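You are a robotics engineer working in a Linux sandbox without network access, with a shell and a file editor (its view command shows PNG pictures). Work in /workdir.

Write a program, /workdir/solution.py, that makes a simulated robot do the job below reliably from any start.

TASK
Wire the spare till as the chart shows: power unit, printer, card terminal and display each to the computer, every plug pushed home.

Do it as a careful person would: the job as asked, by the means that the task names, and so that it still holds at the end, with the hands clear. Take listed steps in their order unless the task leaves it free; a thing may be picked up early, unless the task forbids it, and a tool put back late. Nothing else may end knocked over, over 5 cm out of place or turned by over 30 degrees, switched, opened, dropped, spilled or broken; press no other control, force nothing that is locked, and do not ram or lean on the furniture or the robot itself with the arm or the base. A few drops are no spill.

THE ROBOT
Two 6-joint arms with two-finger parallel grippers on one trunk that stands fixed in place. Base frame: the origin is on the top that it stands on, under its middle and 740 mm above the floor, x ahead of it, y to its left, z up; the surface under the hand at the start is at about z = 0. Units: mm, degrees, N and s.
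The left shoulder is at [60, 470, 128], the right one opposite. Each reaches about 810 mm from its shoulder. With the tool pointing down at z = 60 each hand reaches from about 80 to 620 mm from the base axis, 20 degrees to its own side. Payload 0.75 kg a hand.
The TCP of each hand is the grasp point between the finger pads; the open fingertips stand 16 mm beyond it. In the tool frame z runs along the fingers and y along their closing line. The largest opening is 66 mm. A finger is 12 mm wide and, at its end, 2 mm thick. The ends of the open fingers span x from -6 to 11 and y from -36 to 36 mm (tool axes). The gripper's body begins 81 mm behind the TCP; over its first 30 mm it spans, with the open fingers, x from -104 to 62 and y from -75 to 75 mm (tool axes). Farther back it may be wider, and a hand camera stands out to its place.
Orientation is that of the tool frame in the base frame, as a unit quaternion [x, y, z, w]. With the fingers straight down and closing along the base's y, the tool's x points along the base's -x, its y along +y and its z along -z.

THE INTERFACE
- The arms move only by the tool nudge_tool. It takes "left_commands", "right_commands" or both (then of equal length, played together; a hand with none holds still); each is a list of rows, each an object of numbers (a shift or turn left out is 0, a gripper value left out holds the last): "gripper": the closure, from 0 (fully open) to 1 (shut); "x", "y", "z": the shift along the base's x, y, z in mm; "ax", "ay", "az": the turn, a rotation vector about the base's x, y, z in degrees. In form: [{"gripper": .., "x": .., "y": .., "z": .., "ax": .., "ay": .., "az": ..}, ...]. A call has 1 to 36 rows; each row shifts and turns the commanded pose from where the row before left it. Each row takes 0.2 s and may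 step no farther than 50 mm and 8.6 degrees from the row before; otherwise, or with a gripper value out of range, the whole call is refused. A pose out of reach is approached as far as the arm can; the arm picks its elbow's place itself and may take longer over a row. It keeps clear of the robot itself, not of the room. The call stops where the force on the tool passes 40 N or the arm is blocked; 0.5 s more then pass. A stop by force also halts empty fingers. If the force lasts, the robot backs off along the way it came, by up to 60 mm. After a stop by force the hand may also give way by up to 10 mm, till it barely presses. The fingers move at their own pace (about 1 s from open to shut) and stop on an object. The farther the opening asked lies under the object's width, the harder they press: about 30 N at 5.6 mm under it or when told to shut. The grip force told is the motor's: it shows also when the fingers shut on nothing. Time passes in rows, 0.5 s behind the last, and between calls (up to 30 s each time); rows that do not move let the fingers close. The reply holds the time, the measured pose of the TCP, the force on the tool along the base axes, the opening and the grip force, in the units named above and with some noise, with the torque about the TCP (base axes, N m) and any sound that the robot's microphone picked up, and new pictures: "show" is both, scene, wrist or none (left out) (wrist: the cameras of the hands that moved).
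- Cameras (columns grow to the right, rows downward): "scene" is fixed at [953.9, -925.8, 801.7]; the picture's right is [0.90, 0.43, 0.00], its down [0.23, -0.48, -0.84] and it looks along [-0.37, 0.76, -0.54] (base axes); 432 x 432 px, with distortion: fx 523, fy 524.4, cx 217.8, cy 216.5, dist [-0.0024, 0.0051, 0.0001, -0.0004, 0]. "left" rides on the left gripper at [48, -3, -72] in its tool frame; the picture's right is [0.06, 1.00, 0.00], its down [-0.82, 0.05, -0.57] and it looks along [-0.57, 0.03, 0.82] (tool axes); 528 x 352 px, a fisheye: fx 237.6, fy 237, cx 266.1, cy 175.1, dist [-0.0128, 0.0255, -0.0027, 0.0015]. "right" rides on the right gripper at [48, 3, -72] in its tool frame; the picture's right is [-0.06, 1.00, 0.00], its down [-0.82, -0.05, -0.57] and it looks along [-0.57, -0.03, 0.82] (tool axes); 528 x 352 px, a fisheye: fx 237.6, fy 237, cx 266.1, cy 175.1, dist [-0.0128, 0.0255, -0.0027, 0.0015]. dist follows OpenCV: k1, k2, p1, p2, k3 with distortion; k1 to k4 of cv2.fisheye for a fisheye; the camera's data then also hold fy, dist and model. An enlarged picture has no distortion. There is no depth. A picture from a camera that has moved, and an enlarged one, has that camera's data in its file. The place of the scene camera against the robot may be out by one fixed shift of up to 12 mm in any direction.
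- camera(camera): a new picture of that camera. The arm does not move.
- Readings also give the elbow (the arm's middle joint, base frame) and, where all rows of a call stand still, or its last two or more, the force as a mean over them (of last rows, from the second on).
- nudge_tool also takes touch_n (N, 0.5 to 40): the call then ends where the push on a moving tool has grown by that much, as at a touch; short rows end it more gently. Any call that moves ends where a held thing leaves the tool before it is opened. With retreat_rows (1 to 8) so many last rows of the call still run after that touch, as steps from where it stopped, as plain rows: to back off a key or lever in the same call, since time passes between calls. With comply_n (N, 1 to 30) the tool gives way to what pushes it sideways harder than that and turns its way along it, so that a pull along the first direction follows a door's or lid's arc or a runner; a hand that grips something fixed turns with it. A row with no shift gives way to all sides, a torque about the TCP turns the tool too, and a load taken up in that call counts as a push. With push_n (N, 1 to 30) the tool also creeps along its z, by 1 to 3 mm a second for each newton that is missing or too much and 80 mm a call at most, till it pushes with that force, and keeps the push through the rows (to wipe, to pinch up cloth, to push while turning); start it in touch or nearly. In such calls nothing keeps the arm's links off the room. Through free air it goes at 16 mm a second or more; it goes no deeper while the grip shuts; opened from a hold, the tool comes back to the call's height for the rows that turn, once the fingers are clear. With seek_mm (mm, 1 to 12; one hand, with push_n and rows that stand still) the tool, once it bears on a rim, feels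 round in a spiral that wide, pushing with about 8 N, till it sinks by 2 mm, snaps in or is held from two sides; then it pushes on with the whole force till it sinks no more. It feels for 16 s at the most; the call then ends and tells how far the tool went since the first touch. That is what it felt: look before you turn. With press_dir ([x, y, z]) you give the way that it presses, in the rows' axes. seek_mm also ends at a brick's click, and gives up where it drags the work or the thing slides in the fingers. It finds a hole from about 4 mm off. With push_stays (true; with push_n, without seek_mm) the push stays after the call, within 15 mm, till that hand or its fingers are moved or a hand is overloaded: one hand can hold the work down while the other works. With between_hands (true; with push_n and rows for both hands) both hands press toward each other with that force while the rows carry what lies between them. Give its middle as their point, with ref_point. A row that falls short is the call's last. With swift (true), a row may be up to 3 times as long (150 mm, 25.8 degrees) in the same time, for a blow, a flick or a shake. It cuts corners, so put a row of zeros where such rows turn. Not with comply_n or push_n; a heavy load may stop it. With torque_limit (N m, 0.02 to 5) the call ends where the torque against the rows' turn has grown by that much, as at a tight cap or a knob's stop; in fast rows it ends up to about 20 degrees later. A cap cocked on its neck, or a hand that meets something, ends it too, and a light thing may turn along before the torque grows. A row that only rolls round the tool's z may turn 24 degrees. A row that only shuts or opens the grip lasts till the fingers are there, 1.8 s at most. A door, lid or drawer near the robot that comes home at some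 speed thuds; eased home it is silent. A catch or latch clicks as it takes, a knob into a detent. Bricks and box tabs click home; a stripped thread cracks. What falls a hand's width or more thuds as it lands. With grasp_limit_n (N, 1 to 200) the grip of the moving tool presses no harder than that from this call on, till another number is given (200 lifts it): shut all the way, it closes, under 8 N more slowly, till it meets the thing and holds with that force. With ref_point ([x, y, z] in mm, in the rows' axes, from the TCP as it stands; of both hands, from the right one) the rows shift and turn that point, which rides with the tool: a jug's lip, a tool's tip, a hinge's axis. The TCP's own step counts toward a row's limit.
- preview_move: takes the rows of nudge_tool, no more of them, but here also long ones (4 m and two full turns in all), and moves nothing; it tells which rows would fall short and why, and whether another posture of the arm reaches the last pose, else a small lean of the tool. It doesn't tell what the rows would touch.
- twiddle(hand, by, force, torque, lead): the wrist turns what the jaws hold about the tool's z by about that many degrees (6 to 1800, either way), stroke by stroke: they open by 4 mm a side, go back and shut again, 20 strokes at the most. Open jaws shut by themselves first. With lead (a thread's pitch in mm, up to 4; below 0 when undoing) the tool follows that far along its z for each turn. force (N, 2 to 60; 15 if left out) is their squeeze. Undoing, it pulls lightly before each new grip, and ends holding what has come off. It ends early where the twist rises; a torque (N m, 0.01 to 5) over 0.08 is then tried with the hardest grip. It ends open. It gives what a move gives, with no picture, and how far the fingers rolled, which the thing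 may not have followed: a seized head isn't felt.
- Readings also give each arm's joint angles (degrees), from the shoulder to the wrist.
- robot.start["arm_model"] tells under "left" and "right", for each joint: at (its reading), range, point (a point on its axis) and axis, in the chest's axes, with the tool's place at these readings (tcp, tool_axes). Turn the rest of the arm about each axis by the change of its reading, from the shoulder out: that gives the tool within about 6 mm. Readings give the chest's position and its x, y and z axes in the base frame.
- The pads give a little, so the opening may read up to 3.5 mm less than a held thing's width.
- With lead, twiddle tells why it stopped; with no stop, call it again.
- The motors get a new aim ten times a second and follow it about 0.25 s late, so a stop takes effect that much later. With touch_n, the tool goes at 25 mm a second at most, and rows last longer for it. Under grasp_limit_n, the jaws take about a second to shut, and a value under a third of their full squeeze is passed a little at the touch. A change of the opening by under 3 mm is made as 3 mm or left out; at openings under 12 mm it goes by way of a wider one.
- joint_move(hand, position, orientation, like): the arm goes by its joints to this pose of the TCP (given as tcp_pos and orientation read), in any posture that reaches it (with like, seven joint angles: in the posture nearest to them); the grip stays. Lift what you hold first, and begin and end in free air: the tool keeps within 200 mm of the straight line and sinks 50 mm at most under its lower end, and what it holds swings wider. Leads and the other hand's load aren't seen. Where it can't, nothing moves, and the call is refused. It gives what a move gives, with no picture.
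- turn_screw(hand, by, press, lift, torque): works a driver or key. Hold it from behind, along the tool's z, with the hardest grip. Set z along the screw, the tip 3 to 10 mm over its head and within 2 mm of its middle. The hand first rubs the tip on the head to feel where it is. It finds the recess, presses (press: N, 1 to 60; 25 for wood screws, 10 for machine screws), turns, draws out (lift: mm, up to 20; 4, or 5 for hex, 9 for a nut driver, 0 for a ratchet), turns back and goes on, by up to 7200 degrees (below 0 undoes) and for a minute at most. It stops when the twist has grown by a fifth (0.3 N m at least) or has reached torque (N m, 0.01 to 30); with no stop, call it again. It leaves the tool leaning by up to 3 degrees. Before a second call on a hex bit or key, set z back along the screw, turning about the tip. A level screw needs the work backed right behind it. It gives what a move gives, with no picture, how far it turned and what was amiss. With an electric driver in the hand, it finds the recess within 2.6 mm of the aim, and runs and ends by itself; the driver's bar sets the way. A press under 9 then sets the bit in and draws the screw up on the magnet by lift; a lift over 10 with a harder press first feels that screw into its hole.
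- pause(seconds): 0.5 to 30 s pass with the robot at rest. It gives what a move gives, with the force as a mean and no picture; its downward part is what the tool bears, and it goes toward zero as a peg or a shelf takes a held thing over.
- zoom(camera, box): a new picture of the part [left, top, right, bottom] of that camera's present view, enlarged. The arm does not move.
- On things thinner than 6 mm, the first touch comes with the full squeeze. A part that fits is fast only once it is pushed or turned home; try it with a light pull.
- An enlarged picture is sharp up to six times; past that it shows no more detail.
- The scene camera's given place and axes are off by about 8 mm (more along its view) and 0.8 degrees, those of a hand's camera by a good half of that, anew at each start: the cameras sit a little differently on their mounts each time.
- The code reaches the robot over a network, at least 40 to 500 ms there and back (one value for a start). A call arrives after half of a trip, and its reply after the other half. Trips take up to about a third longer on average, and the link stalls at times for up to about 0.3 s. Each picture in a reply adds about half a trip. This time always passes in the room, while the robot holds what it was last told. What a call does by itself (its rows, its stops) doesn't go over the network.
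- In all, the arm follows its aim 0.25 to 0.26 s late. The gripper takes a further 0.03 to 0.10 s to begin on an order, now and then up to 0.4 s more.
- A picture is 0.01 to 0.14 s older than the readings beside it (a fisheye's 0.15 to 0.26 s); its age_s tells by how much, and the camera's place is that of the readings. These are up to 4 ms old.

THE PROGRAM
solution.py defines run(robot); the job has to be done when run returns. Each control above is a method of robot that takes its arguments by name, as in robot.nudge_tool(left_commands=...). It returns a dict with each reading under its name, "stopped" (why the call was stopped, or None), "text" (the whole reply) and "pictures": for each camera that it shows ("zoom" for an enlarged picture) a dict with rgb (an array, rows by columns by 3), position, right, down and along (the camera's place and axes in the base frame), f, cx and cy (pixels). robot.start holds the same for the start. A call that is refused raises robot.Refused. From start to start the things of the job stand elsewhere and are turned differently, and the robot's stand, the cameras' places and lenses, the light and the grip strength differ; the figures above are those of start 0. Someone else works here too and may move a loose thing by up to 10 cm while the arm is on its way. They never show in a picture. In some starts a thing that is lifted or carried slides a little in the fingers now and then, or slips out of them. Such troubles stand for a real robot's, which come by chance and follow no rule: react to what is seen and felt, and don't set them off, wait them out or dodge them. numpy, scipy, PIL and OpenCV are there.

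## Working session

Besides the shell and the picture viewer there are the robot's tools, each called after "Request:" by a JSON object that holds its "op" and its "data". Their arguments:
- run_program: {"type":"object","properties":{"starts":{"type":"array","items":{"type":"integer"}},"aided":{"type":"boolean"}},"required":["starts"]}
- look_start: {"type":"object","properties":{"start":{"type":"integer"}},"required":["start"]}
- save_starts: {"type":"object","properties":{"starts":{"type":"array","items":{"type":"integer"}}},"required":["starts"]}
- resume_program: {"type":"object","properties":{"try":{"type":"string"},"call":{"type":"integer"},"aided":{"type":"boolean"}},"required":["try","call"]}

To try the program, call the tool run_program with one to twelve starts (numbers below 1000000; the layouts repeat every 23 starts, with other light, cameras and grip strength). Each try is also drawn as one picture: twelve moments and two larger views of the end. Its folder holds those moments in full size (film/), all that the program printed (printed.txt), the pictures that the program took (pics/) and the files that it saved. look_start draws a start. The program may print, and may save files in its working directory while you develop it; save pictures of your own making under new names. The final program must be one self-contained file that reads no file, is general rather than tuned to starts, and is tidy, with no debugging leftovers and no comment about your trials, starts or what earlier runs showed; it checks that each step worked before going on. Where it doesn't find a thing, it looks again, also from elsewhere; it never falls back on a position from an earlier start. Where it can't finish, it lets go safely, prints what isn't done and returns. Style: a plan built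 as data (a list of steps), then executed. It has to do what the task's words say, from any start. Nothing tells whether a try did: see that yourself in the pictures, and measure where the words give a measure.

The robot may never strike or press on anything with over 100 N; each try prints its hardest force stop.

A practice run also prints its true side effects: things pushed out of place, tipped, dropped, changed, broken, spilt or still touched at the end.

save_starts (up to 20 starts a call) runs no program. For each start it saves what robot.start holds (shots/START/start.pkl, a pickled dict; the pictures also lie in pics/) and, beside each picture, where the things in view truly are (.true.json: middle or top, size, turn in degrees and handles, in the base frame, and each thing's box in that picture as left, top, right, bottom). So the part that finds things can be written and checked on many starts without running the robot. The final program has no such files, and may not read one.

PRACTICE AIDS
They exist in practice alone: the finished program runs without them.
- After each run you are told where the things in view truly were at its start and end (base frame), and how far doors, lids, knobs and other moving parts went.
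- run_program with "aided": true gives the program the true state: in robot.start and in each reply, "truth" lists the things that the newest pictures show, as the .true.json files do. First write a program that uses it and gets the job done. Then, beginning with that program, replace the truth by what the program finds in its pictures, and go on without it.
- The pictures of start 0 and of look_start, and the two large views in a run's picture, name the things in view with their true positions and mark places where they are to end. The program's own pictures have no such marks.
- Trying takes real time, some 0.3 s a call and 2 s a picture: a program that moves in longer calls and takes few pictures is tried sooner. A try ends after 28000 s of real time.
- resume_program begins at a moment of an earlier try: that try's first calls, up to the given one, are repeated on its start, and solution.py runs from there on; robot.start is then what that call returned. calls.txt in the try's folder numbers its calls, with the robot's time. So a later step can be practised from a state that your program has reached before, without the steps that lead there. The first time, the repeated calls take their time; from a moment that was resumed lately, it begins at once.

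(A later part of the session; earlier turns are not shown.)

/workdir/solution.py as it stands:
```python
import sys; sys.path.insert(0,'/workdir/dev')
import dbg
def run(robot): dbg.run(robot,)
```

```bash
cd /workdir/dev; ls; wc -l src/*; cat mk.sh; cat src/a_base.py
```

```text
__pycache__
cal.pkl
cal.py
cal2.py
d.py
dbg.py
dims.py
e1.py
e2.py
ed.py
fing.py
fr.npy
fr.py
fr2.py
fr3.py
g.sh
geo.pkl
geo.py
h.py
hooks.py
kin.py
lay.py
lay2.py
main.py
mk.sh
pd.py
pics.py
plan.py
pp.py
proto.py
s.py
sb.py
src
src_v1
src_v2
t1.py
t2.py
tmp.py
tops.py
u.py
vis.py
x1.py
z.py
   230 src/a_base.py
   398 src/b_vision.py
   236 src/c_rig.py
   209 src/d_bench.py
   352 src/e_grips.py
   613 src/f_job.py
  2038 total
#!/bin/bash
# usage: mk.sh 'steps=4' | mk.sh "resume=('020_start0',123),only=True"
cd /workdir/dev; cat src/*.py > main.py; python -c "import main" || exit 1
cat > /workdir/solution.py <<F
import sys; sys.path.insert(0,'/workdir/dev')
import dbg
def run(robot): dbg.run(robot,$1)
F
"""Wires the spare till: each coloured lead joins the computer to the device labelled in its colour.

Lengths are in mm and angles in degrees. Poses are 4 x 4 frames. A plug's x points to its tip, a
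socket's x into its device, and the z of both is up.
"""
from collections import namedtuple
from contextlib import suppress
from itertools import combinations, cycle, permutations, product

import cv2
import numpy as np
from scipy.ndimage import gaussian_filter, map_coordinates
from scipy.sparse.csgraph import dijkstra
from scipy.spatial import cKDTree
from scipy.spatial.transform import Rotation

# ------------------------------------------------------------------------------ the things of the job

DEVICES = {"red": "power unit", "blue": "printer", "yellow": "card terminal", "green": "display"}
COLOURS = tuple(DEVICES)
HUES = {"red": (0, 27), "blue": (222, 36), "yellow": (52, 24), "green": (125, 44)}

BODY = {colour: np.array([15, 10.5 if colour == "green" else 8, 6.0]) for colour in COLOURS}
TIP = {"red": (9.6, 2.72, 2.72), "blue": (9, 6, 2.25), "yellow": (13, 5.87, 4), "green": (9, 7, 2.25)}
ROUNDING, RELIEF, CHAMFER, LYING_Z = 1.85, 10.0, 1.65, 6.0
RIM = {"red": (3.7, 3.7), "blue": (7.1, 3.15), "yellow": (6.95, 4.95), "green": (8.1, 3.15)}
LABEL, LABEL_UP, SOCKET_Z, SOCKET_PITCH = (20.1, 6.3), 19.7, 36.0, 52.0
CORD_Z, LEAD_WIDTH = 2.0, 50.0  # a slack lead lies in a U, with its plugs side by side
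BEND_BACK, HALF_LEAD = 228.0, 243.0  # from the plugs to the U's bend, straight and along the cord
TABLE_FRONT, TABLE_HALF, ROW_HALF = 245.0, 700.0, 375.0  # from the middle of the computer's face
TAG_Z, TAG_PITCH, CHART_HALF, CHART_TOP = 309.0, 94.0, 215.0, 420.0

# Boxes of a housing: from and to behind its face, half width, height.
HOUSINGS = {
    "computer": [(0, 140, 110, 72)],
    "power unit": [(0, 110, 30, 70)],
    "printer": [(0, 140, 55, 96), (33, 108, 48, 108), (98, 112, 40, 135)],
    "card terminal": [(0, 150, 40, 72)],
    "display": [(0, 75, 50, 70), (46, 74, 67, 138)],
}


class Trouble(Exception):
    """A step did not work."""


# ------------------------------------------------------------------------------------------ geometry

X, Y, Z = range(3)
CORNERS = np.array(list(product((-1.0, 1.0), repeat=3)))


def shift(x=0.0, y=0.0, z=0.0):
    place = np.stack(np.broadcast_arrays(x, y, z), -1)
    T = np.tile(np.eye(4), place.shape[:-1] + (1, 1))
    T[..., :3, 3] = place
    return T


def turn(axis, angle):
    T = np.tile(np.eye(4), np.shape(angle) + (1, 1))
    i, j = (axis + 1) % 3, (axis + 2) % 3
    T[..., i, i] = T[..., j, j] = np.cos(np.radians(angle))
    T[..., j, i] = np.sin(np.radians(angle))
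    T[..., i, j] = -T[..., j, i]
    return T


def flat(x, y, z, yaw):
    return shift(x, y, z) @ turn(Z, yaw)


def frame(rotation, place):
    T = shift(*place)
    T[:3, :3] = rotation.as_matrix()
    return T


def twist(x):
    return frame(Rotation.from_rotvec(np.radians(x[3:6])), x[:3])


def untwist(T):
    return np.r_[T[:3, 3], Rotation.from_matrix(T[:3, :3]).as_rotvec(degrees=True)]


def apply(T, points):
    points = np.asarray(points, float)
    if T.ndim == 2:
        return points @ T[:3, :3].T + T[:3, 3]
    return points @ np.swapaxes(T[..., :3, :3], -1, -2) + T[..., None, :3, 3]


def step_between(A, B):
    """Shift and rotation vector, in the base's axes, that lead from pose A to pose B."""
    return np.r_[B[:3, 3] - A[:3, 3], untwist(B @ inverse(A))[3:]]


def bearing(v):
    return np.degrees(np.arctan2(v[..., 1], v[..., 0]))


def yaw_of(T):
    return bearing(T[..., 0])


def wrap(angle):
    return (angle + 180) % 360 - 180


def length(v):
    return np.linalg.norm(v, axis=-1)


def unit(v):
    return np.asarray(v, float) / np.maximum(length(v), 1e-12)[..., None]


inverse = np.linalg.inv


def solve(residuals, x, spread, scale=1.0, rounds=2):
    """Robust Gauss-Newton fit of values that are expected within their spread of zero."""
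    x, spread = np.array(x, float), np.asarray(spread, float)
    for _ in range(rounds):
        r = residuals(x) / scale
        J = np.stack([(residuals(x + d) / scale - r) * 1e3 for d in np.eye(len(x)) * 1e-3], 1)
        step = np.zeros(len(x))
        for _ in range(4):
            w = 1 / (1 + ((r + J @ step) / 2) ** 2)
            step = -np.linalg.solve(J.T @ (J * w[:, None]) + np.diag(spread ** -2), J.T @ (w * r) + x / spread ** 2)
        x += step
    return x


# ---------------------------------------------------------------------------------------- kinematics

SIDES = {"left": 1, "right": -1}
UPPER_ARM, FOREARM, HAND, KINK = 305.9, 300.0, 199.7, 11.24
JOINT_LOW, JOINT_HIGH = np.array([-175, -104, 2, -175, -105, -175]), np.array([175, 70, 178, 175, 126, 175])
JOINT_SIGNS = {"left": np.array([-1, 1, 1, -1, 1, -1]), "right": np.ones(6)}
FULL_REACH = 602.5


def shoulder(side):
    return np.array([60.0, 470.0 * SIDES[side], 128.0])


def stretch(side, poses):
    return length(poses[..., :2, 3] - shoulder(side)[:2])


def links(side, joints):
    """Frames of the upper arm, the forearm and the tool."""
    q = np.moveaxis(np.asarray(joints, float), -1, 0)
    upper = shift(*shoulder(side)) @ turn(Z, q[0]) @ turn(Y, q[1] + KINK)
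    fore = upper @ shift(z=UPPER_ARM) @ turn(Y, q[2] - KINK)
    return upper, fore, fore @ shift(z=FOREARM) @ turn(Z, q[3]) @ turn(Y, q[4]) @ turn(Z, q[5]) @ shift(z=HAND)


def tool_at(side, joints):
    return links(side, joints)[2]


def wrist_of(side, tool):
    return tool[..., :3, 3] - HAND * tool[..., :3, 2] - shoulder(side)


def joints_for(side, tool):
    """Joint angles for a pose of the tool. Out of reach, the arm stretches towards it."""
    wrist = wrist_of(side, tool)
    span = np.clip(length(wrist), 50, FULL_REACH)
    bend = np.arccos((span ** 2 - UPPER_ARM ** 2 - FOREARM ** 2) / (2 * UPPER_ARM * FOREARM))
    pitch = np.arctan2(length(wrist[..., :2]), wrist[..., 2]) - np.arctan2(
        FOREARM * np.sin(bend), UPPER_ARM + FOREARM * np.cos(bend))
    waist, pitch, bend = np.degrees([np.arctan2(wrist[..., 1], wrist[..., 0]), pitch, bend])
    M = turn(Y, -pitch - bend) @ turn(Z, -waist) @ tool
    hand = np.degrees([np.arctan2(M[..., 1, 2], M[..., 0, 2]), np.arccos(np.clip(M[..., 2, 2], -1, 1)),
                       np.arctan2(M[..., 2, 1], -M[..., 2, 0])])
    return np.stack([waist, pitch - KINK, bend + KINK, *hand], -1)


def jacobian(side, joints, carried=np.eye(4)):
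    """Step of a frame that rides on the tool, for one degree of each joint."""
    here = tool_at(side, joints) @ carried
    return np.stack([100 * step_between(here, T) for T in tool_at(side, joints + np.eye(6) / 100) @ carried], 1)


def pointing_down(heading, lean=0.0):
    """The tool with its camera behind the heading; with a lean, the wrist is ahead of the fingers."""
    return turn(Z, heading) @ turn(Y, 180 + np.asarray(lean))


def lattice(xs, ys, zs):
    return np.array(list(product(xs, ys, zs)), float)


def finger_rings(gap):
    """Corners of cross-sections of both fingers, from the tips up."""
    return np.array([[lattice((-1.5 - 0.364 * up, 8.4 + 0.196 * up + 0.2 * max(up - 35, 0)),
                              (s * (gap / 2 + 0.075 * up), s * (gap / 2 + min(1.7 + 0.447 * up, 26))), [16 - up])
                      for up in (0, 8, 16, 26, 36, 46, 56, 66, 73)] for s in (-1, 1)])


GRIPPER_HULL = np.concatenate([
    lattice((-19, 19), np.linspace(-76, 76, 7), [-72]), lattice((-35, 35), (-25, 0, 25), (-72, -97)),
    lattice((46, 68), (-13, 13), (-71, -93)), lattice((-60, -79, -98), (-23, 0, 23), [-96]),
    lattice([-109], (-23, 23), [-117]), lattice((-35, 35), (-35, 35), (-150, -200))])
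LINK_HULL = lattice((-30, 30), (-68, -23, 23, 68), np.linspace(30, 330, 11))


def clearance(boxes, points):
    """Least distance of the points from upright boxes, each a frame and its half sizes."""
    least = np.full(points.shape[:-2], np.inf)
    for T, half in boxes:
        beyond = np.abs((points - T[:3, 3]) @ T[:3, :3]) - half
        distance = length(np.maximum(beyond, 0)) + np.minimum(beyond.max(-1), 0)
        least = np.minimum(least, distance.min(-1))
    return least


def arm_clearance(boxes, side, joints, gap):
    """Room between an arm and the boxes. The links and the table get some more than the gripper."""
    upper, fore, tool = links(side, joints)
    body = apply(tool, GRIPPER_HULL)
    hand = np.concatenate([body, apply(tool, finger_rings(gap).reshape(-1, 3))], -2)
    arm = np.concatenate([apply(upper, LINK_HULL), apply(fore, LINK_HULL)], -2)
    return np.min([clearance(boxes, hand), clearance(boxes, arm) - 4, body[..., 2].min(-1) - 15], 0)
```

```bash
cd /workdir/dev; cat src/f_job.py
```

```text
# -------------------------------------------------------------------------------------------- skills

CHART_ASIDE = flat(122, 0, 0, 0)  # between the shoulders, where it leaves both arms the most room
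CARRY_Z = 82.0  # a held plug passes over those that are plugged in
FIRM_PUSH = 30.0  # N


class Insertion:
    """Guides a held plug into its socket."""

    def __init__(self, bench, arm, socket, hold):
        self.rig, self.bench, self.arm, self.socket, self.colour = bench.rig, bench, arm, socket, socket.colour
        self.hold, self.pose = hold, bench.socket_pose(socket)
        self.tilt = best_entry(bench, arm, socket, hold)[1]

    @property
    def tip(self):
        return inverse(self.hold) @ tip_of(self.colour)

    @property
    def place(self):
        """Where the tip is, in the socket's frame."""
        return (inverse(self.pose) @ self.arm.pose @ self.tip)[:3, 3]

    def tool(self, depth, y=0.0, z=0.0, pitch=0.0):
        """The tool's pose for a place of the tip, pitched further where the arm would fall short."""
        tools = self.pose @ shift(depth, y, z) @ turn(Y, pitch + np.arange(0, 15, 0.25)) @ self.tilt @ inverse(self.tip)
        return tools[np.minimum(self.arm.reach_room(tools), 1.5).argmax()]

    def see_socket(self, search, spread):
        arm = self.arm
        view = self.rig.hand_view(arm, arm.box_round(apply(self.pose, [0, 0, 10]), 26 + search))
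        view.hidden |= view.cover([apply(arm.pose @ inverse(self.hold), corners) for corners in
                                   (CORNERS * BODY[self.colour], plug_solids(self.colour)[2][0])], 5)
        pose, share = fit_socket(view, self.colour, self.pose, search, np.repeat([spread, spread / 30], 3))
        if share > 0.45:
            self.pose = pose
            self.bench.note(arm, view, apply(pose, [0, 0, LABEL_UP]), self.socket)
        return share > 0.45

    def sight(self):
        """Comes nearer in steps, looking at the plug and the socket. Tells whether the socket was made out."""
        seen = 0
        for depth in (-23, -16, -10):
            self.rig.glide(self.arm, self.tool(depth), 5)
            if depth < -15:
                self.hold = see_hold(self.rig, self.arm, self.colour, self.hold, (3, .5, 2, .5, 6, .5))
            seen += self.see_socket(*((12, 8), (4, 3), (3, 2))[seen])
        return seen > 1

    def line_up(self, offset):
        for depth in (-6, -3, -1, -9, -6, -3, -1, -9, -5, -2):
            self.rig.glide(self.arm, self.tool(depth, *offset), 5)
            DBG("near", self.place)
            if self.place[0] > -4.5 and np.abs(self.place[1:] - offset).max() < 0.6:
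                return

    def enter(self, offset):
        """Feels for the opening with a light push. Tells whether the tip went in."""
        self.line_up(offset)
        self.drag = self.arm.force
        for force in (0, 3, 6, 9):
            stopped = self.rig.press(self.arm, self.tool(3, *offset), self.tip, force * self.pose[:3, X], 2 if force else 5)
            DBG("enter", force, self.place)
            if stopped or self.place[0] > 3:
                break
        return self.place[0] > 2.2

    def push_home(self, pitch):
        """Pushes ever harder, keeping the plug level and at last rocking it. Tells whether it snapped home."""
        rig, arm, inward = self.rig, self.arm, self.pose[:3, X]
        force, trim, level, rocking = 8.0, np.zeros(3), self.place[2], cycle((-2.5, 0, 2.5, 0))
        for _ in range(16):
            depth, y, z = self.place
            if rig.heard("snap") or not 1 < depth < TIP[self.colour][0] + 7 or abs(z - level) > 8:
                break
            dip = np.clip(2 * (z - level), -5, 5)
            goal = self.tool(depth + 1.5, y, z, pitch - dip + (next(rocking) if force > 18 else 0))
            stopped = rig.press(arm, goal, self.tip, force * inward + trim)
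            DBG("push", force, untwist(inverse(self.pose) @ arm.pose @ self.tip), (self.drag - arm.force) @ self.pose[:3, :3], rig.sounds)
            trim = np.clip(trim + 0.5 * np.clip(force * inward - (self.drag - arm.force), -6, 6), -8, 8)
            if stopped:
                force, trim = 14.0, np.zeros(3)
            elif self.place[0] < depth + 1.2:
                force = min(force + (4 if force < 18 else 2.5), FIRM_PUSH)
        rig.press(arm, arm.pose, self.tip, np.zeros(3))
        return rig.heard("snap")

    def withdraw(self):
        """Draws out a plug that has not snapped. Tells whether it came out under a light pull."""
        for force in (0, 4, 8, 12):
            if self.place[0] > 1:
                self.rig.press(self.arm, self.tool(self.place[0] - 3), self.tip, -force * self.pose[:3, X])
        return self.place[0] < 3

    def run(self):
        """Tells whether the plug is home. If it is not, it is still held, outside the socket if it came out."""
        self.rig.sounds, outside = "", True
        for y, z, pitch in ((0, 0, 0), (0, 0, -2), (0, 1, 2), (0, -1, -4), (1, 0, 0), (-1, 0, 4)):
            if outside and not self.sight():
                continue
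            if (not outside or self.enter((y, z))) and self.push_home(pitch):
                return True
            outside = self.withdraw()
            if outside:
                self.rig.glide(self.arm, self.tool(-20), 4)
                self.rig.fix_aim(self.arm)
        return False


def see_hold(rig, arm, colour, hold, spread):
    """Measures how a plug sits in the fingers. Gives the tool's pose in the plug's frame."""
    view = rig.hand_view(arm, arm.box_round(apply(arm.pose @ inverse(hold), [2, 0, 0]), 30))
    fits = []
    for along, pitch in ((0, 0), (-6, 0), (6, 0), (0, -15), (0, 15)):
        fits.append(refine_plug(view, colour, arm.pose @ inverse(hold) @ shift(along) @ turn(Y, pitch), spread))
        if fits[-1][1] > 0.7:
            break
    plug, share, _ = max(fits, key=lambda fit: fit[1])
    if share < 0.4 or arm.gap < 8:
        raise Trouble("the plug is not in the fingers")
    return inverse(plug) @ arm.pose


class Fitter:
    """Does the steps of the plan."""

    def __init__(self, robot):
        self.rig = Rig(robot)
        self.bench = Bench(self.rig)
        self.chart_home, self.snags = None, dict.fromkeys(COLOURS, 0)
        self.setbacks, self.dice = 0, np.random.default_rng(0)

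    def chance(self, count):
        """Noise for the planners' costs, so that what has failed is tried in another way."""
        return 0.2 * min(self.setbacks, 4) * self.dice.random(count)

    def attempt(self, purpose, skill, arguments, tries):
        """Does a step, and again if it fails. Tells whether it worked."""
        self.setbacks = 0
        for _ in range(tries):
            try:
                skill(self, *arguments)
                return True
            except (Trouble, self.rig.robot.Refused) as trouble:
                print(f"Setback in trying to {purpose}: {trouble}")
                self.setbacks += 1
                self.let_go()
        return False

    # Getting about

    def travel(self, arm, tool, pace=28, floor=0):
        """Goes up as far as needed, across, and down to a pose. The other arm makes way first."""
        for other in self.rig.arms:
            if other is not arm and length(tool[:3, 3] - tool_at(arm.side, arm.rest)[:3, 3]) > 1:
                self.park(other)
        boxes, ends = self.bench.obstacles(), np.array([arm.pose, tool])
        ways = []
        for level in max(min(ends[:, 2, 3]), floor) + np.r_[0:260:15]:
            up, over = joints_for(arm.side, shift(z=np.maximum(level - ends[:, 2, 3], 0)) @ ends)
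            room = arm_clearance(boxes, arm.side, np.r_[[up], arm.course(up, over, 12)], arm.gap).min()
            ways.append((min(room, 16) - level / 200, up, over))
            if room > 16:
                break
        _, up, over = max(ways, key=lambda way: way[0])
        here = arm.joints
        for stop in (up, over, joints_for(arm.side, tool)):
            if np.abs(stop - here).max() > 0.3:
                self.rig.follow({arm: arm.course(arm.joints, stop, pace)}, 0)
            here = stop

    def park(self, *arms):
        for arm in arms or self.rig.arms:
            if np.abs(arm.joints - arm.rest).max() > 12:
                self.travel(arm, tool_at(arm.side, arm.rest), 36, CARRY_Z)
                self.rig.fix_aim(arm)

    def look_at(self, target, arm=None):
        """Takes a hand to a place in front of the row from which it sees a point, and gives its view."""
        arm = arm or min(self.rig.arms, key=lambda arm: length(target - shoulder(arm.side)))
        x, y, z, lean = options((100, 130, 160, 200), range(-600, 601, 20), (105, 135), (0, -15, -30))
        places = apply(self.bench.row, np.stack([x, y, z], 1))
        sight = target - places
        tools = shift(*places.T) @ pointing_down(bearing(sight), lean)
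        joints = joints_for(arm.side, tools)
        cost = (shortfall(arm.reach_room(tools), 15) + shortfall(arm.joint_room(joints) - 4, 8)
                + shortfall(arm_clearance(self.bench.obstacles(), arm.side, joints, FULL_GAP) - 15, 30)
                + np.abs(length(sight[:, :2]) + sight[:, 2] + 3 * lean - 65) / 200 - lean / 150 + self.chance(len(x)))
        if arm.gap < FULL_GAP - 5:
            self.rig.open([arm], FULL_GAP)
        self.travel(arm, tools[cost.argmin()])
        self.rig.play({arm: [arm.aim]})
        return self.rig.hand_view(arm, WIDE_BOX)

    def release(self, arm):
        self.rig.open([arm], arm.gap + 13)
        self.rig.glide(arm, shift(z=HOVER) @ arm.pose)

    def let_go(self):
        """After a setback: lays down whatever a hand holds, and takes the hands away."""
        for arm, _ in product(self.rig.arms, range(3)):
            try:
                if arm.squeeze > 5 and 8 < arm.gap < 26:
                    self.rig.glide(arm, above_table(shift(z=-400) @ arm.pose, arm.gap + 12, 10), 8)
                    self.release(arm)
                elif arm.squeeze > 5 or arm.pose[2, 3] < HOVER:
                    self.release(arm)
                self.park(arm)
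            except Trouble:
                self.rig.open([arm], arm.gap + 13)

    # Finding things

    def wide_views(self):
        """The scene camera's view of the table, then those of both hands as they swing towards its middle."""
        yield self.rig.scene_view(lattice((-80, 680), (-520, 520), (0, 330)))
        for arm in self.rig.arms:
            for waist in (0, -20, -35):
                posture = np.r_[waist * SIDES[arm.side], 12, 70, 0, 98, (waist + 80) * SIDES[arm.side]]
                self.rig.follow({arm: np.linspace(arm.joints, posture, 13)[1:]})
                yield self.rig.hand_view(arm, WIDE_BOX)
            self.rig.follow({arm: np.linspace(arm.joints, arm.rest, 17)[1:]})

    def find_row(self):
        rig, bench = self.rig, self.bench
        for arm in rig.arms:
            rig.fix_aim(arm)
        rig.follow({arm: np.linspace(arm.joints, arm.rest, 17)[1:] for arm in rig.arms})
        scene = None
        for view in self.wide_views():
            scene = scene or view
            row = find_series({colour: find_labels(view, colour) for colour in COLOURS}, SOCKET_PITCH, 9)[0]
            if row is not None:
                break
        else:
            raise Trouble("the computer's sockets are not in sight")
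        bench.row = bench.first_row = row
        bench.note_labels(None, scene)
        self.find_chart(scene)
        bench.hide_devices(scene, 5)
        rays = {c: [bench.scene_ray(plug[:3, 3]) for plug in find_plugs(scene, c, bench.on_table)[:2]] for c in COLOURS}
        for arm in rig.arms:
            self.calibrate_arm(arm, rays)
            scene.pose, scene.hidden[:] = rig.scene_pose, 0
            self.find_chart(scene)

    def calibrate_arm(self, arm, rays):
        """Shows a hand's camera its own fingers, and labels and plugs that the scene camera sees too."""
        rig, bench = self.rig, self.bench
        side = np.sign(bench.local(shoulder(arm.side))[1])
        for target in ([0, 250 * side, 50], [0, 60 * side, 50], [130, 30 * side, 0]):
            view = self.look_at(apply(bench.row, target), arm)
            if target[2] == 0:
                shots = []
                for gap in (13, 36, FULL_GAP):
                    rig.open([arm], gap)
                    shots.append((rig.hand_view(arm, FINGER_BOX), arm.gap))
                arm.mount = fit_mount(arm.mount, shots)
                view = rig.hand_view(arm, WIDE_BOX)
            bench.note_labels(arm, view)
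            bench.hide_devices(view, 8)
            for colour in COLOURS:
                for plug, ray in product(find_plugs(view, colour, bench.on_table), rays[colour]):
                    if length(np.cross(apply(inverse(rig.scene_pose), plug[:3, 3]), ray)) < 12:
                        bench.note(arm, view, fit_plug(view, colour, plug, (8, 8, 8, 2, 2, 5))[0][:3, 3], ray)
            bench.calibrate()

    def find_devices(self):
        """Looks along the row for the devices whose labels have not been seen yet."""
        bench = self.bench
        for y in (-290, 290, -190, 190):
            if len(bench.along) < 2 * len(COLOURS):
                target = apply(bench.row, [0, y, SOCKET_Z + LABEL_UP])
                arm = min(self.rig.arms, key=lambda arm: length(target - shoulder(arm.side)))
                bench.note_labels(arm, self.look_at(target, arm))
        for colour in COLOURS:
            bench.sockets(colour)

    def find_chart(self, view=None):
        if view is None:
            self.park()
            view = self.rig.scene_view(apply(self.bench.chart, lattice((-140, 140), (-330, 330), (290, 330))))
        chart, members = find_series({colour: find_tags(view, colour) for colour in COLOURS}, TAG_PITCH, 12)
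        if len(members) >= 3:
            self.bench.chart = chart @ shift(-3)

    def find_lead(self, colour, found):
        """Looks with the scene camera, then with the hands. Tells whether enough of a lead has been found."""
        bench = self.bench
        self.park()
        bench.calibrate()
        bench.forget_leads()
        bench.note_leads(bench.table_view(), colour, np.inf)
        known = np.r_[bench.cords[colour], bench.laid.get(colour, [apply(bench.row, [120, 0, 0])])]
        middle = known.mean(0)
        first = known[length(known - middle).argmax()]
        targets = [first, known[length(known - first).argmax()], middle]
        sweep = apply(bench.row, lattice([120], range(-500, 501, 200), [0]))
        for count, target in enumerate([*targets, *sweep[np.argsort(length(sweep - middle))]]):
            if found() or count >= len(targets) and len(bench.cords[colour]) > 500:
                break
            bench.note_leads(self.look_at(target), colour, HAND_SIGHT)
        return found()

    def find_snags(self):
        """Sees which leads lie under others, or are wound round them."""
        self.park()
        view = self.bench.table_view()
        for colour in COLOURS:
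            self.bench.forget_leads()
            self.bench.note_leads(view, colour, np.inf)
            self.snags[colour] = self.bench.snag(view, colour)
        DBG("snags", self.snags)

    # The chart

    def set_chart_aside(self):
        bench = self.bench
        if bench.chart is None:
            return
        self.find_chart()
        middle = apply(bench.row, [25, 0, 0])[0]
        rooms = [[arm_clearance([(chart, np.array([8, CHART_HALF, CHART_TOP]))], side,
                                joints_for(side, shift(middle, -20 * sign, 50) @ pointing_down(0)), 0)
                  for side, sign in SIDES.items()] for chart in (bench.chart, CHART_ASIDE)]
        if min(rooms[0]) < min(10, *rooms[1]):
            if self.chart_home is None:
                self.chart_home = bench.chart
            self.carry_chart(CHART_ASIDE)

    def put_chart_back(self):
        if self.chart_home is not None:
            self.find_chart()
            self.carry_chart(self.chart_home)

    def chart_grip(self, arm, places):
        """A grip on the chart's top edge that the arm reaches at all these places."""
        y, lean = options(range(110, 191, 20), range(0, 66, 5))
        sign = SIDES[arm.side]
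        grips = shift(0, sign * y, CHART_TOP - 8 - lean / 6) @ pointing_down(-90 * sign, -lean)
        tools = np.array([shift(z=z) @ place @ grips for place in places for z in (0, 50)])
        wrists = length(wrist_of(arm.side, tools)[..., :2])
        cost = (shortfall(arm.reach_room(tools), 30) + shortfall(arm.joint_room(joints_for(arm.side, tools)), 12)
                + shortfall(wrists - 60, 80)).max(0) + np.abs(y - 160) / 200 + np.abs(lean - 30) / 200
        return grips[cost.argmin()]

    def carry_chart(self, goal):
        """Lifts the chart a little with both hands and stands it at the goal."""
        rig, bench, start = self.rig, self.bench, self.bench.chart
        grips = {arm: self.chart_grip(arm, (start, goal)) for arm in rig.arms}

        def swing(postures):
            rig.follow({arm: np.linspace(arm.joints, posture, 15)[1:] for arm, posture in postures.items()})

        def to_height(z, rows):
            rig.follow({arm: joints_for(arm.side, shift(z=np.linspace(0, z + grip[2, 3] - arm.pose[2, 3], rows)) @ arm.pose)
                        for arm, grip in grips.items()})

        def move(a, b, pace):
            step = step_between(a, b)
            t = np.linspace(0, 1, int(max(length(step[:3]), 3 * abs(step[5])) / pace) + 2)[1:]
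            places = shift(*np.outer(step[:3], t)) @ a @ turn(Z, step[5] * t)
            rig.follow({arm: joints_for(arm.side, places @ grip) for arm, grip in grips.items()})

        clear, lifted = shift(z=50), shift(z=16)
        rig.open(rig.arms, FULL_GAP)
        above = {arm: joints_for(arm.side, clear @ start @ grip) for arm, grip in grips.items()}
        swing({arm: np.r_[arm.rest[0], joints[1:]] for arm, joints in above.items()})
        swing(above)
        try:
            move(clear @ start, start, 8)
            rig.open(rig.arms, 0)
            if min(arm.gap for arm in rig.arms) < 0.8:
                raise Trouble("the chart is not between the fingers")
            move(start, lifted @ start, 4)
            move(lifted @ start, lifted @ goal, 10)
            bench.chart = goal
        finally:
            for z, rows in ((0, 6), (50, 6)):
                with suppress(Trouble):
                    to_height(z, rows)
                rig.open(rig.arms, FULL_GAP)
            swing({arm: np.r_[arm.rest[0], arm.joints[1:]] for arm in rig.arms})
            swing({arm: arm.rest for arm in rig.arms})
        self.find_chart()
        if length(apply(bench.chart, [[0, -100, 0], [0, 100, 0]]) - apply(goal, [[0, -100, 0], [0, 100, 0]])).max() > 25:
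            raise Trouble("the chart does not stand where it was put")

    # Whole leads

    def see_cord(self, colour, pinch):
        """Finds the piece to be pinched with the hand's camera. Gives how far off it is, and how high it lies."""
        bench, arm = self.bench, pinch.arm
        view = self.rig.hand_view(arm, arm.box_round(pinch.spot, 65))
        bench.hide_devices(view, 12)
        off_cord = cv2.distanceTransform(1 - view.coloured(colour), cv2.DIST_L2, 5) / view.scale_at(pinch.spot)
        likeness = np.where(view.hidden, 0.3, np.maximum(1 - off_cord / 6, 0) ** 2).astype(np.float32)
        piece = bench.cords[colour][length(bench.cords[colour] - pinch.spot) < 45][::2]
        slant = self.rig.scene_pose[:3, 3] - pinch.spot
        guesses = lattice(range(-16, 17, 2), range(-16, 17, 2), range(0, 31, 3))
        shifts = guesses * [1, 1, 0] + guesses[:, 2:] * slant / slant[2]
        match = sample(likeness, view.project(piece + shifts[:, None]), 0.3).mean(1)
        best = (match - (length(guesses[:, :2]) / 40) ** 2 - guesses[:, 2] / 300).argmax()
        DBG("cord", shifts[best], match[best])
        if match[best] < 0.45:
            raise Trouble("the cord is not where it was seen")
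        return shifts[best]

    def pinch_cord(self, colour, pinch):
        rig, arm = self.rig, pinch.arm
        rig.open([arm], PINCH_GAP)
        self.travel(arm, pinch.lift[1], floor=CARRY_Z)
        rig.play({arm: [arm.aim]}, 0)
        x, y, height = self.see_cord(colour, pinch)
        for z in (max(height - 5, -3), max(height - 12, -6), height + 4):
            tool = shift(x, y, z) @ above_table(pinch.lift[0], 4, 0)
            rig.glide(arm, shift(z=15) @ tool)
            rig.glide(arm, tool, 4)
            if length((arm.pose - tool)[:3, 3]) > 12:
                raise Trouble("something keeps the fingers off the cord")
            rig.open([arm], 0)
            DBG("pinched", arm.gap, (arm.pose - tool)[:3, 3], arm.force)
            if 0.6 < arm.gap < 5:
                return
            rig.open([arm], PINCH_GAP)
        raise Trouble("the fingers did not get the cord alone")

    def haul(self, colour, haul):
        """Lifts a lead by its bend, so that its plugs hang free, and lays it down."""
        rig, arm = self.rig, haul.pinch.arm
        self.pinch_cord(colour, haul.pinch)
        rig.glide(arm, haul.pinch.lift[1:], 18, 2)
        rig.glide(arm, haul.laying[0], 20, 4)
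        if haul.lay is not None:
            self.bench.laid[colour] = apply(haul.lay, SLACK_LEAD)
        rig.glide(arm, haul.laying[1:], 14)
        slipped = arm.gap < 0.4
        self.release(arm)
        if slipped:
            raise Trouble("the cord has slipped out of the fingers")

    def tug(self, colour, anchor):
        """Draws the part of a lead that is farthest from a point onto open table."""
        cord = np.r_[self.bench.cords[colour], [anchor]]
        tug = cheapest(Hauler(self.bench, colour, self.chance).tugs(cord[length(cord - anchor).argmax()]))
        if tug is None:
            raise Trouble("the lead is out of sight or out of reach")
        self.haul(colour, tug)

    def move_lead(self, colour, goal_costs):
        """Hauls a lead, with one hand or with both in turn, to where a cost is least."""
        bench = self.bench
        for _ in range(5):
            self.find_lead(colour, lambda: bench.bend(colour) is not None or bench.overhangs(colour))
            bend, haul = bench.bend(colour), None
            if bend is not None and not bench.overhangs(colour):
                haul = cheapest(Hauler(bench, colour, self.chance).hauls(bend, goal_costs))
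            if haul is None:
                self.tug(colour, [*bench.plugs, bench.row][0][:3, 3])
                continue
            self.haul(colour, haul)
            if haul.final:
                return
        raise Trouble("the lead does not get there")

    def clear_away(self, colour):
        """Takes a lead beyond the end of the row where its device stands, to a place of its own."""
        bench = self.bench
        side = np.sign(sum(map(bench.along.get, bench.sockets(colour))))

        def costs(lays):
            points = apply(lays, SLACK_LEAD[::3])
            x, y, _ = np.moveaxis(bench.local(points), -1, 0)
            cost = (np.maximum(ROW_HALF + 20 - side * y, 0) / 40 + np.hypot(x - 100, y) / 1000).mean(1)
            points = points[cost < 3]
            cost[cost < 3] += (3 * nearness(bench.clutter(colour), points, 50) + 0.8 * ~bench.in_sight(points)).mean(1)
            return cost

        self.move_lead(colour, costs)

    def lay_out(self, colour):
        self.move_lead(colour, lambda lays: Router(self.bench, colour, self.chance).lay_costs(lays))

    # Plugs

    def pick(self, arm, colour, plug, grip):
        """Takes a plug off the table, guided by the hand's camera. Gives the tool's pose in the plug's frame."""
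        rig, bench = self.rig, self.bench
        rig.open([arm], jaw_gap(colour, grip))
        self.travel(arm, shift(z=HOVER) @ gripping(colour, plug, grip), floor=CARRY_Z)
        rig.play({arm: [arm.aim]}, 0)
        view = rig.hand_view(arm, arm.box_round(plug[:3, 3], 65))
        bench.hide_devices(view, 12)
        near = find_plugs(view, colour, lambda points: length(points - plug[:3, 3]) < 35)
        seen = min(near, key=lambda found: length(step_between(plug, found)), default=plug)
        seen, share, _ = refine_plug(view, colour, seen, (5, 5, 5, 4, 4, 4))
        if share < 0.4 or length(step_between(plug, seen)[[0, 1, 5]]) > 28:
            raise Trouble("the plug is not where it was seen")
        bench.note(arm, view, seen[:3, 3], bench.scene_ray(plug[:3, 3]))

        def target():
            lying = flat(*seen[:2, 3], LYING_Z, yaw_of(seen))
            return shift(z=seen[2, 3] - LYING_Z) @ gripping(colour, lying, grip)

        rig.glide(arm, shift(z=15) @ target())
        view = rig.hand_view(arm, arm.box_round(seen[:3, 3], 36))
        seen, share, _ = refine_plug(view, colour, seen, (4, 4, 4, 3, 3, 3))
        if share < 0.4:
            raise Trouble("the plug is not between the fingers")
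        rig.settle(arm, target(), PAD, (1, 1.5, 1, 3, 2, 3))
        rig.open([arm], 0)
        if abs(arm.gap + 1.3 - 2 * BODY[colour][1]) > 1.6:
            raise Trouble(f"the jaws shut to {arm.gap} mm, which is not the plug's width")
        rig.glide(arm, shift(z=HOVER) @ arm.pose)
        return see_hold(rig, arm, colour, hold_of(colour, grip), (5, 1, 4, 1, 8, 1))

    def put_down(self, arm, tool):
        self.travel(arm, shift(z=HOVER) @ tool, 16, CARRY_Z)
        self.rig.glide(arm, shift(z=1) @ tool, 8)
        self.release(arm)

    def plug_in(self, arm, socket, hold):
        """Tells whether the plug went home. If it did not, it is still held."""
        insertion = Insertion(self.bench, arm, socket, hold)
        self.travel(arm, shift(z=15) @ insertion.tool(-24), 16, CARRY_Z)
        if insertion.run():
            self.bench.filled.add(socket)
        elif insertion.place[0] < 0:
            return False
        self.release(arm)
        if socket not in self.bench.filled:
            raise Trouble("the plug sticks in its socket without having snapped home")
        return True

    def rearrange(self, colour):
        seated = [self.bench.seated_pose(socket) for socket in self.bench.filled if socket.colour == colour]
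        if seated:
            self.tug(colour, seated[0][:3, 3])
        else:
            self.lay_out(colour)

    def connect(self, colour):
        bench = self.bench
        if self.setbacks > 1 and bench.loose(colour) == 2:
            self.lay_out(colour)
        for _ in range(5):
            if not bench.loose(colour):
                return
            found = self.find_lead(colour, lambda: len(bench.plugs) == bench.loose(colour))
            router = Router(bench, colour, self.chance)
            move = router.next_move() if found else None
            if move is None:
                self.rearrange(colour)
                continue
            arm, socket, plug, grip, spots = move
            hold = self.pick(arm, colour, plug, grip)
            if spots or best_entry(bench, arm, socket, hold)[0] > 4 or not self.plug_in(arm, socket, hold):
                self.put_down(arm, router.set_down(arm, hold, arm.joints[5], *spots or router.spots(socket))[1])
        if bench.loose(colour):
            raise Trouble("a plug does not come to lie so that it can be plugged in")

    def inspect(self):
        """Sees that each plug is still in its socket, with a hand's camera where the scene camera does not show it."""
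        bench = self.bench
        self.park()
        scene = bench.table_view()
        for socket in sorted(bench.filled):
            place = bench.seated_pose(socket)[:3, 3]
            if not bench.shows_plug(scene, socket) and not bench.shows_plug(self.look_at(place), socket):
                bench.filled.remove(socket)


# ---------------------------------------------------------------------------------------------- plan

Step = namedtuple("Step", "purpose skill arguments tries")

SURVEY = [Step("find the computer", Fitter.find_row, (), 2),
          Step("stand the chart clear of the arms", Fitter.set_chart_aside, (), 3),
          Step("find the other devices", Fitter.find_devices, (), 3),
          Step("see how the leads lie", Fitter.find_snags, (), 2)]


def wiring_plan(snags):
    """The leads of one side are cleared away first. Of two that cross, the freer is lifted first."""
    pairs = ["blue", "red"], ["green", "yellow"]
    first, cleared = (sorted(pair, key=snags.get) for pair in pairs)
    plan = [Step(f"clear the {colour} lead away", Fitter.clear_away, (colour,), 4) for colour in cleared]
    for colour in first + pairs[1]:
        plan += [Step(f"lay the {colour} lead before its sockets", Fitter.lay_out, (colour,), 4),
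                 Step(f"connect the {DEVICES[colour]}", Fitter.connect, (colour,), 5)]
    plan += [Step("inspect the plugs", Fitter.inspect, (), 2)]
    plan += [Step(f"finish connecting the {DEVICES[colour]}", Fitter.connect, (colour,), 3) for colour in COLOURS]
    return plan + [Step("put the chart back", Fitter.put_chart_back, (), 4), Step("clear the hands", Fitter.park, (), 2)]


def execute(fitter, plan):
    """Does the steps in turn. Tells whether the job can go on, which needs the computer to have been found."""
    for step in plan:
        if not fitter.attempt(*step):
            print(f"Not done: {step.purpose}")
        if fitter.bench.row is None:
            return False
    return True


def run(robot):
    fitter = Fitter(robot)
    if execute(fitter, SURVEY):
        execute(fitter, wiring_plan(fitter.snags))
    for colour in COLOURS:
        if fitter.bench.loose(colour):
            print(f"Not done: the {DEVICES[colour]} is not connected")
```

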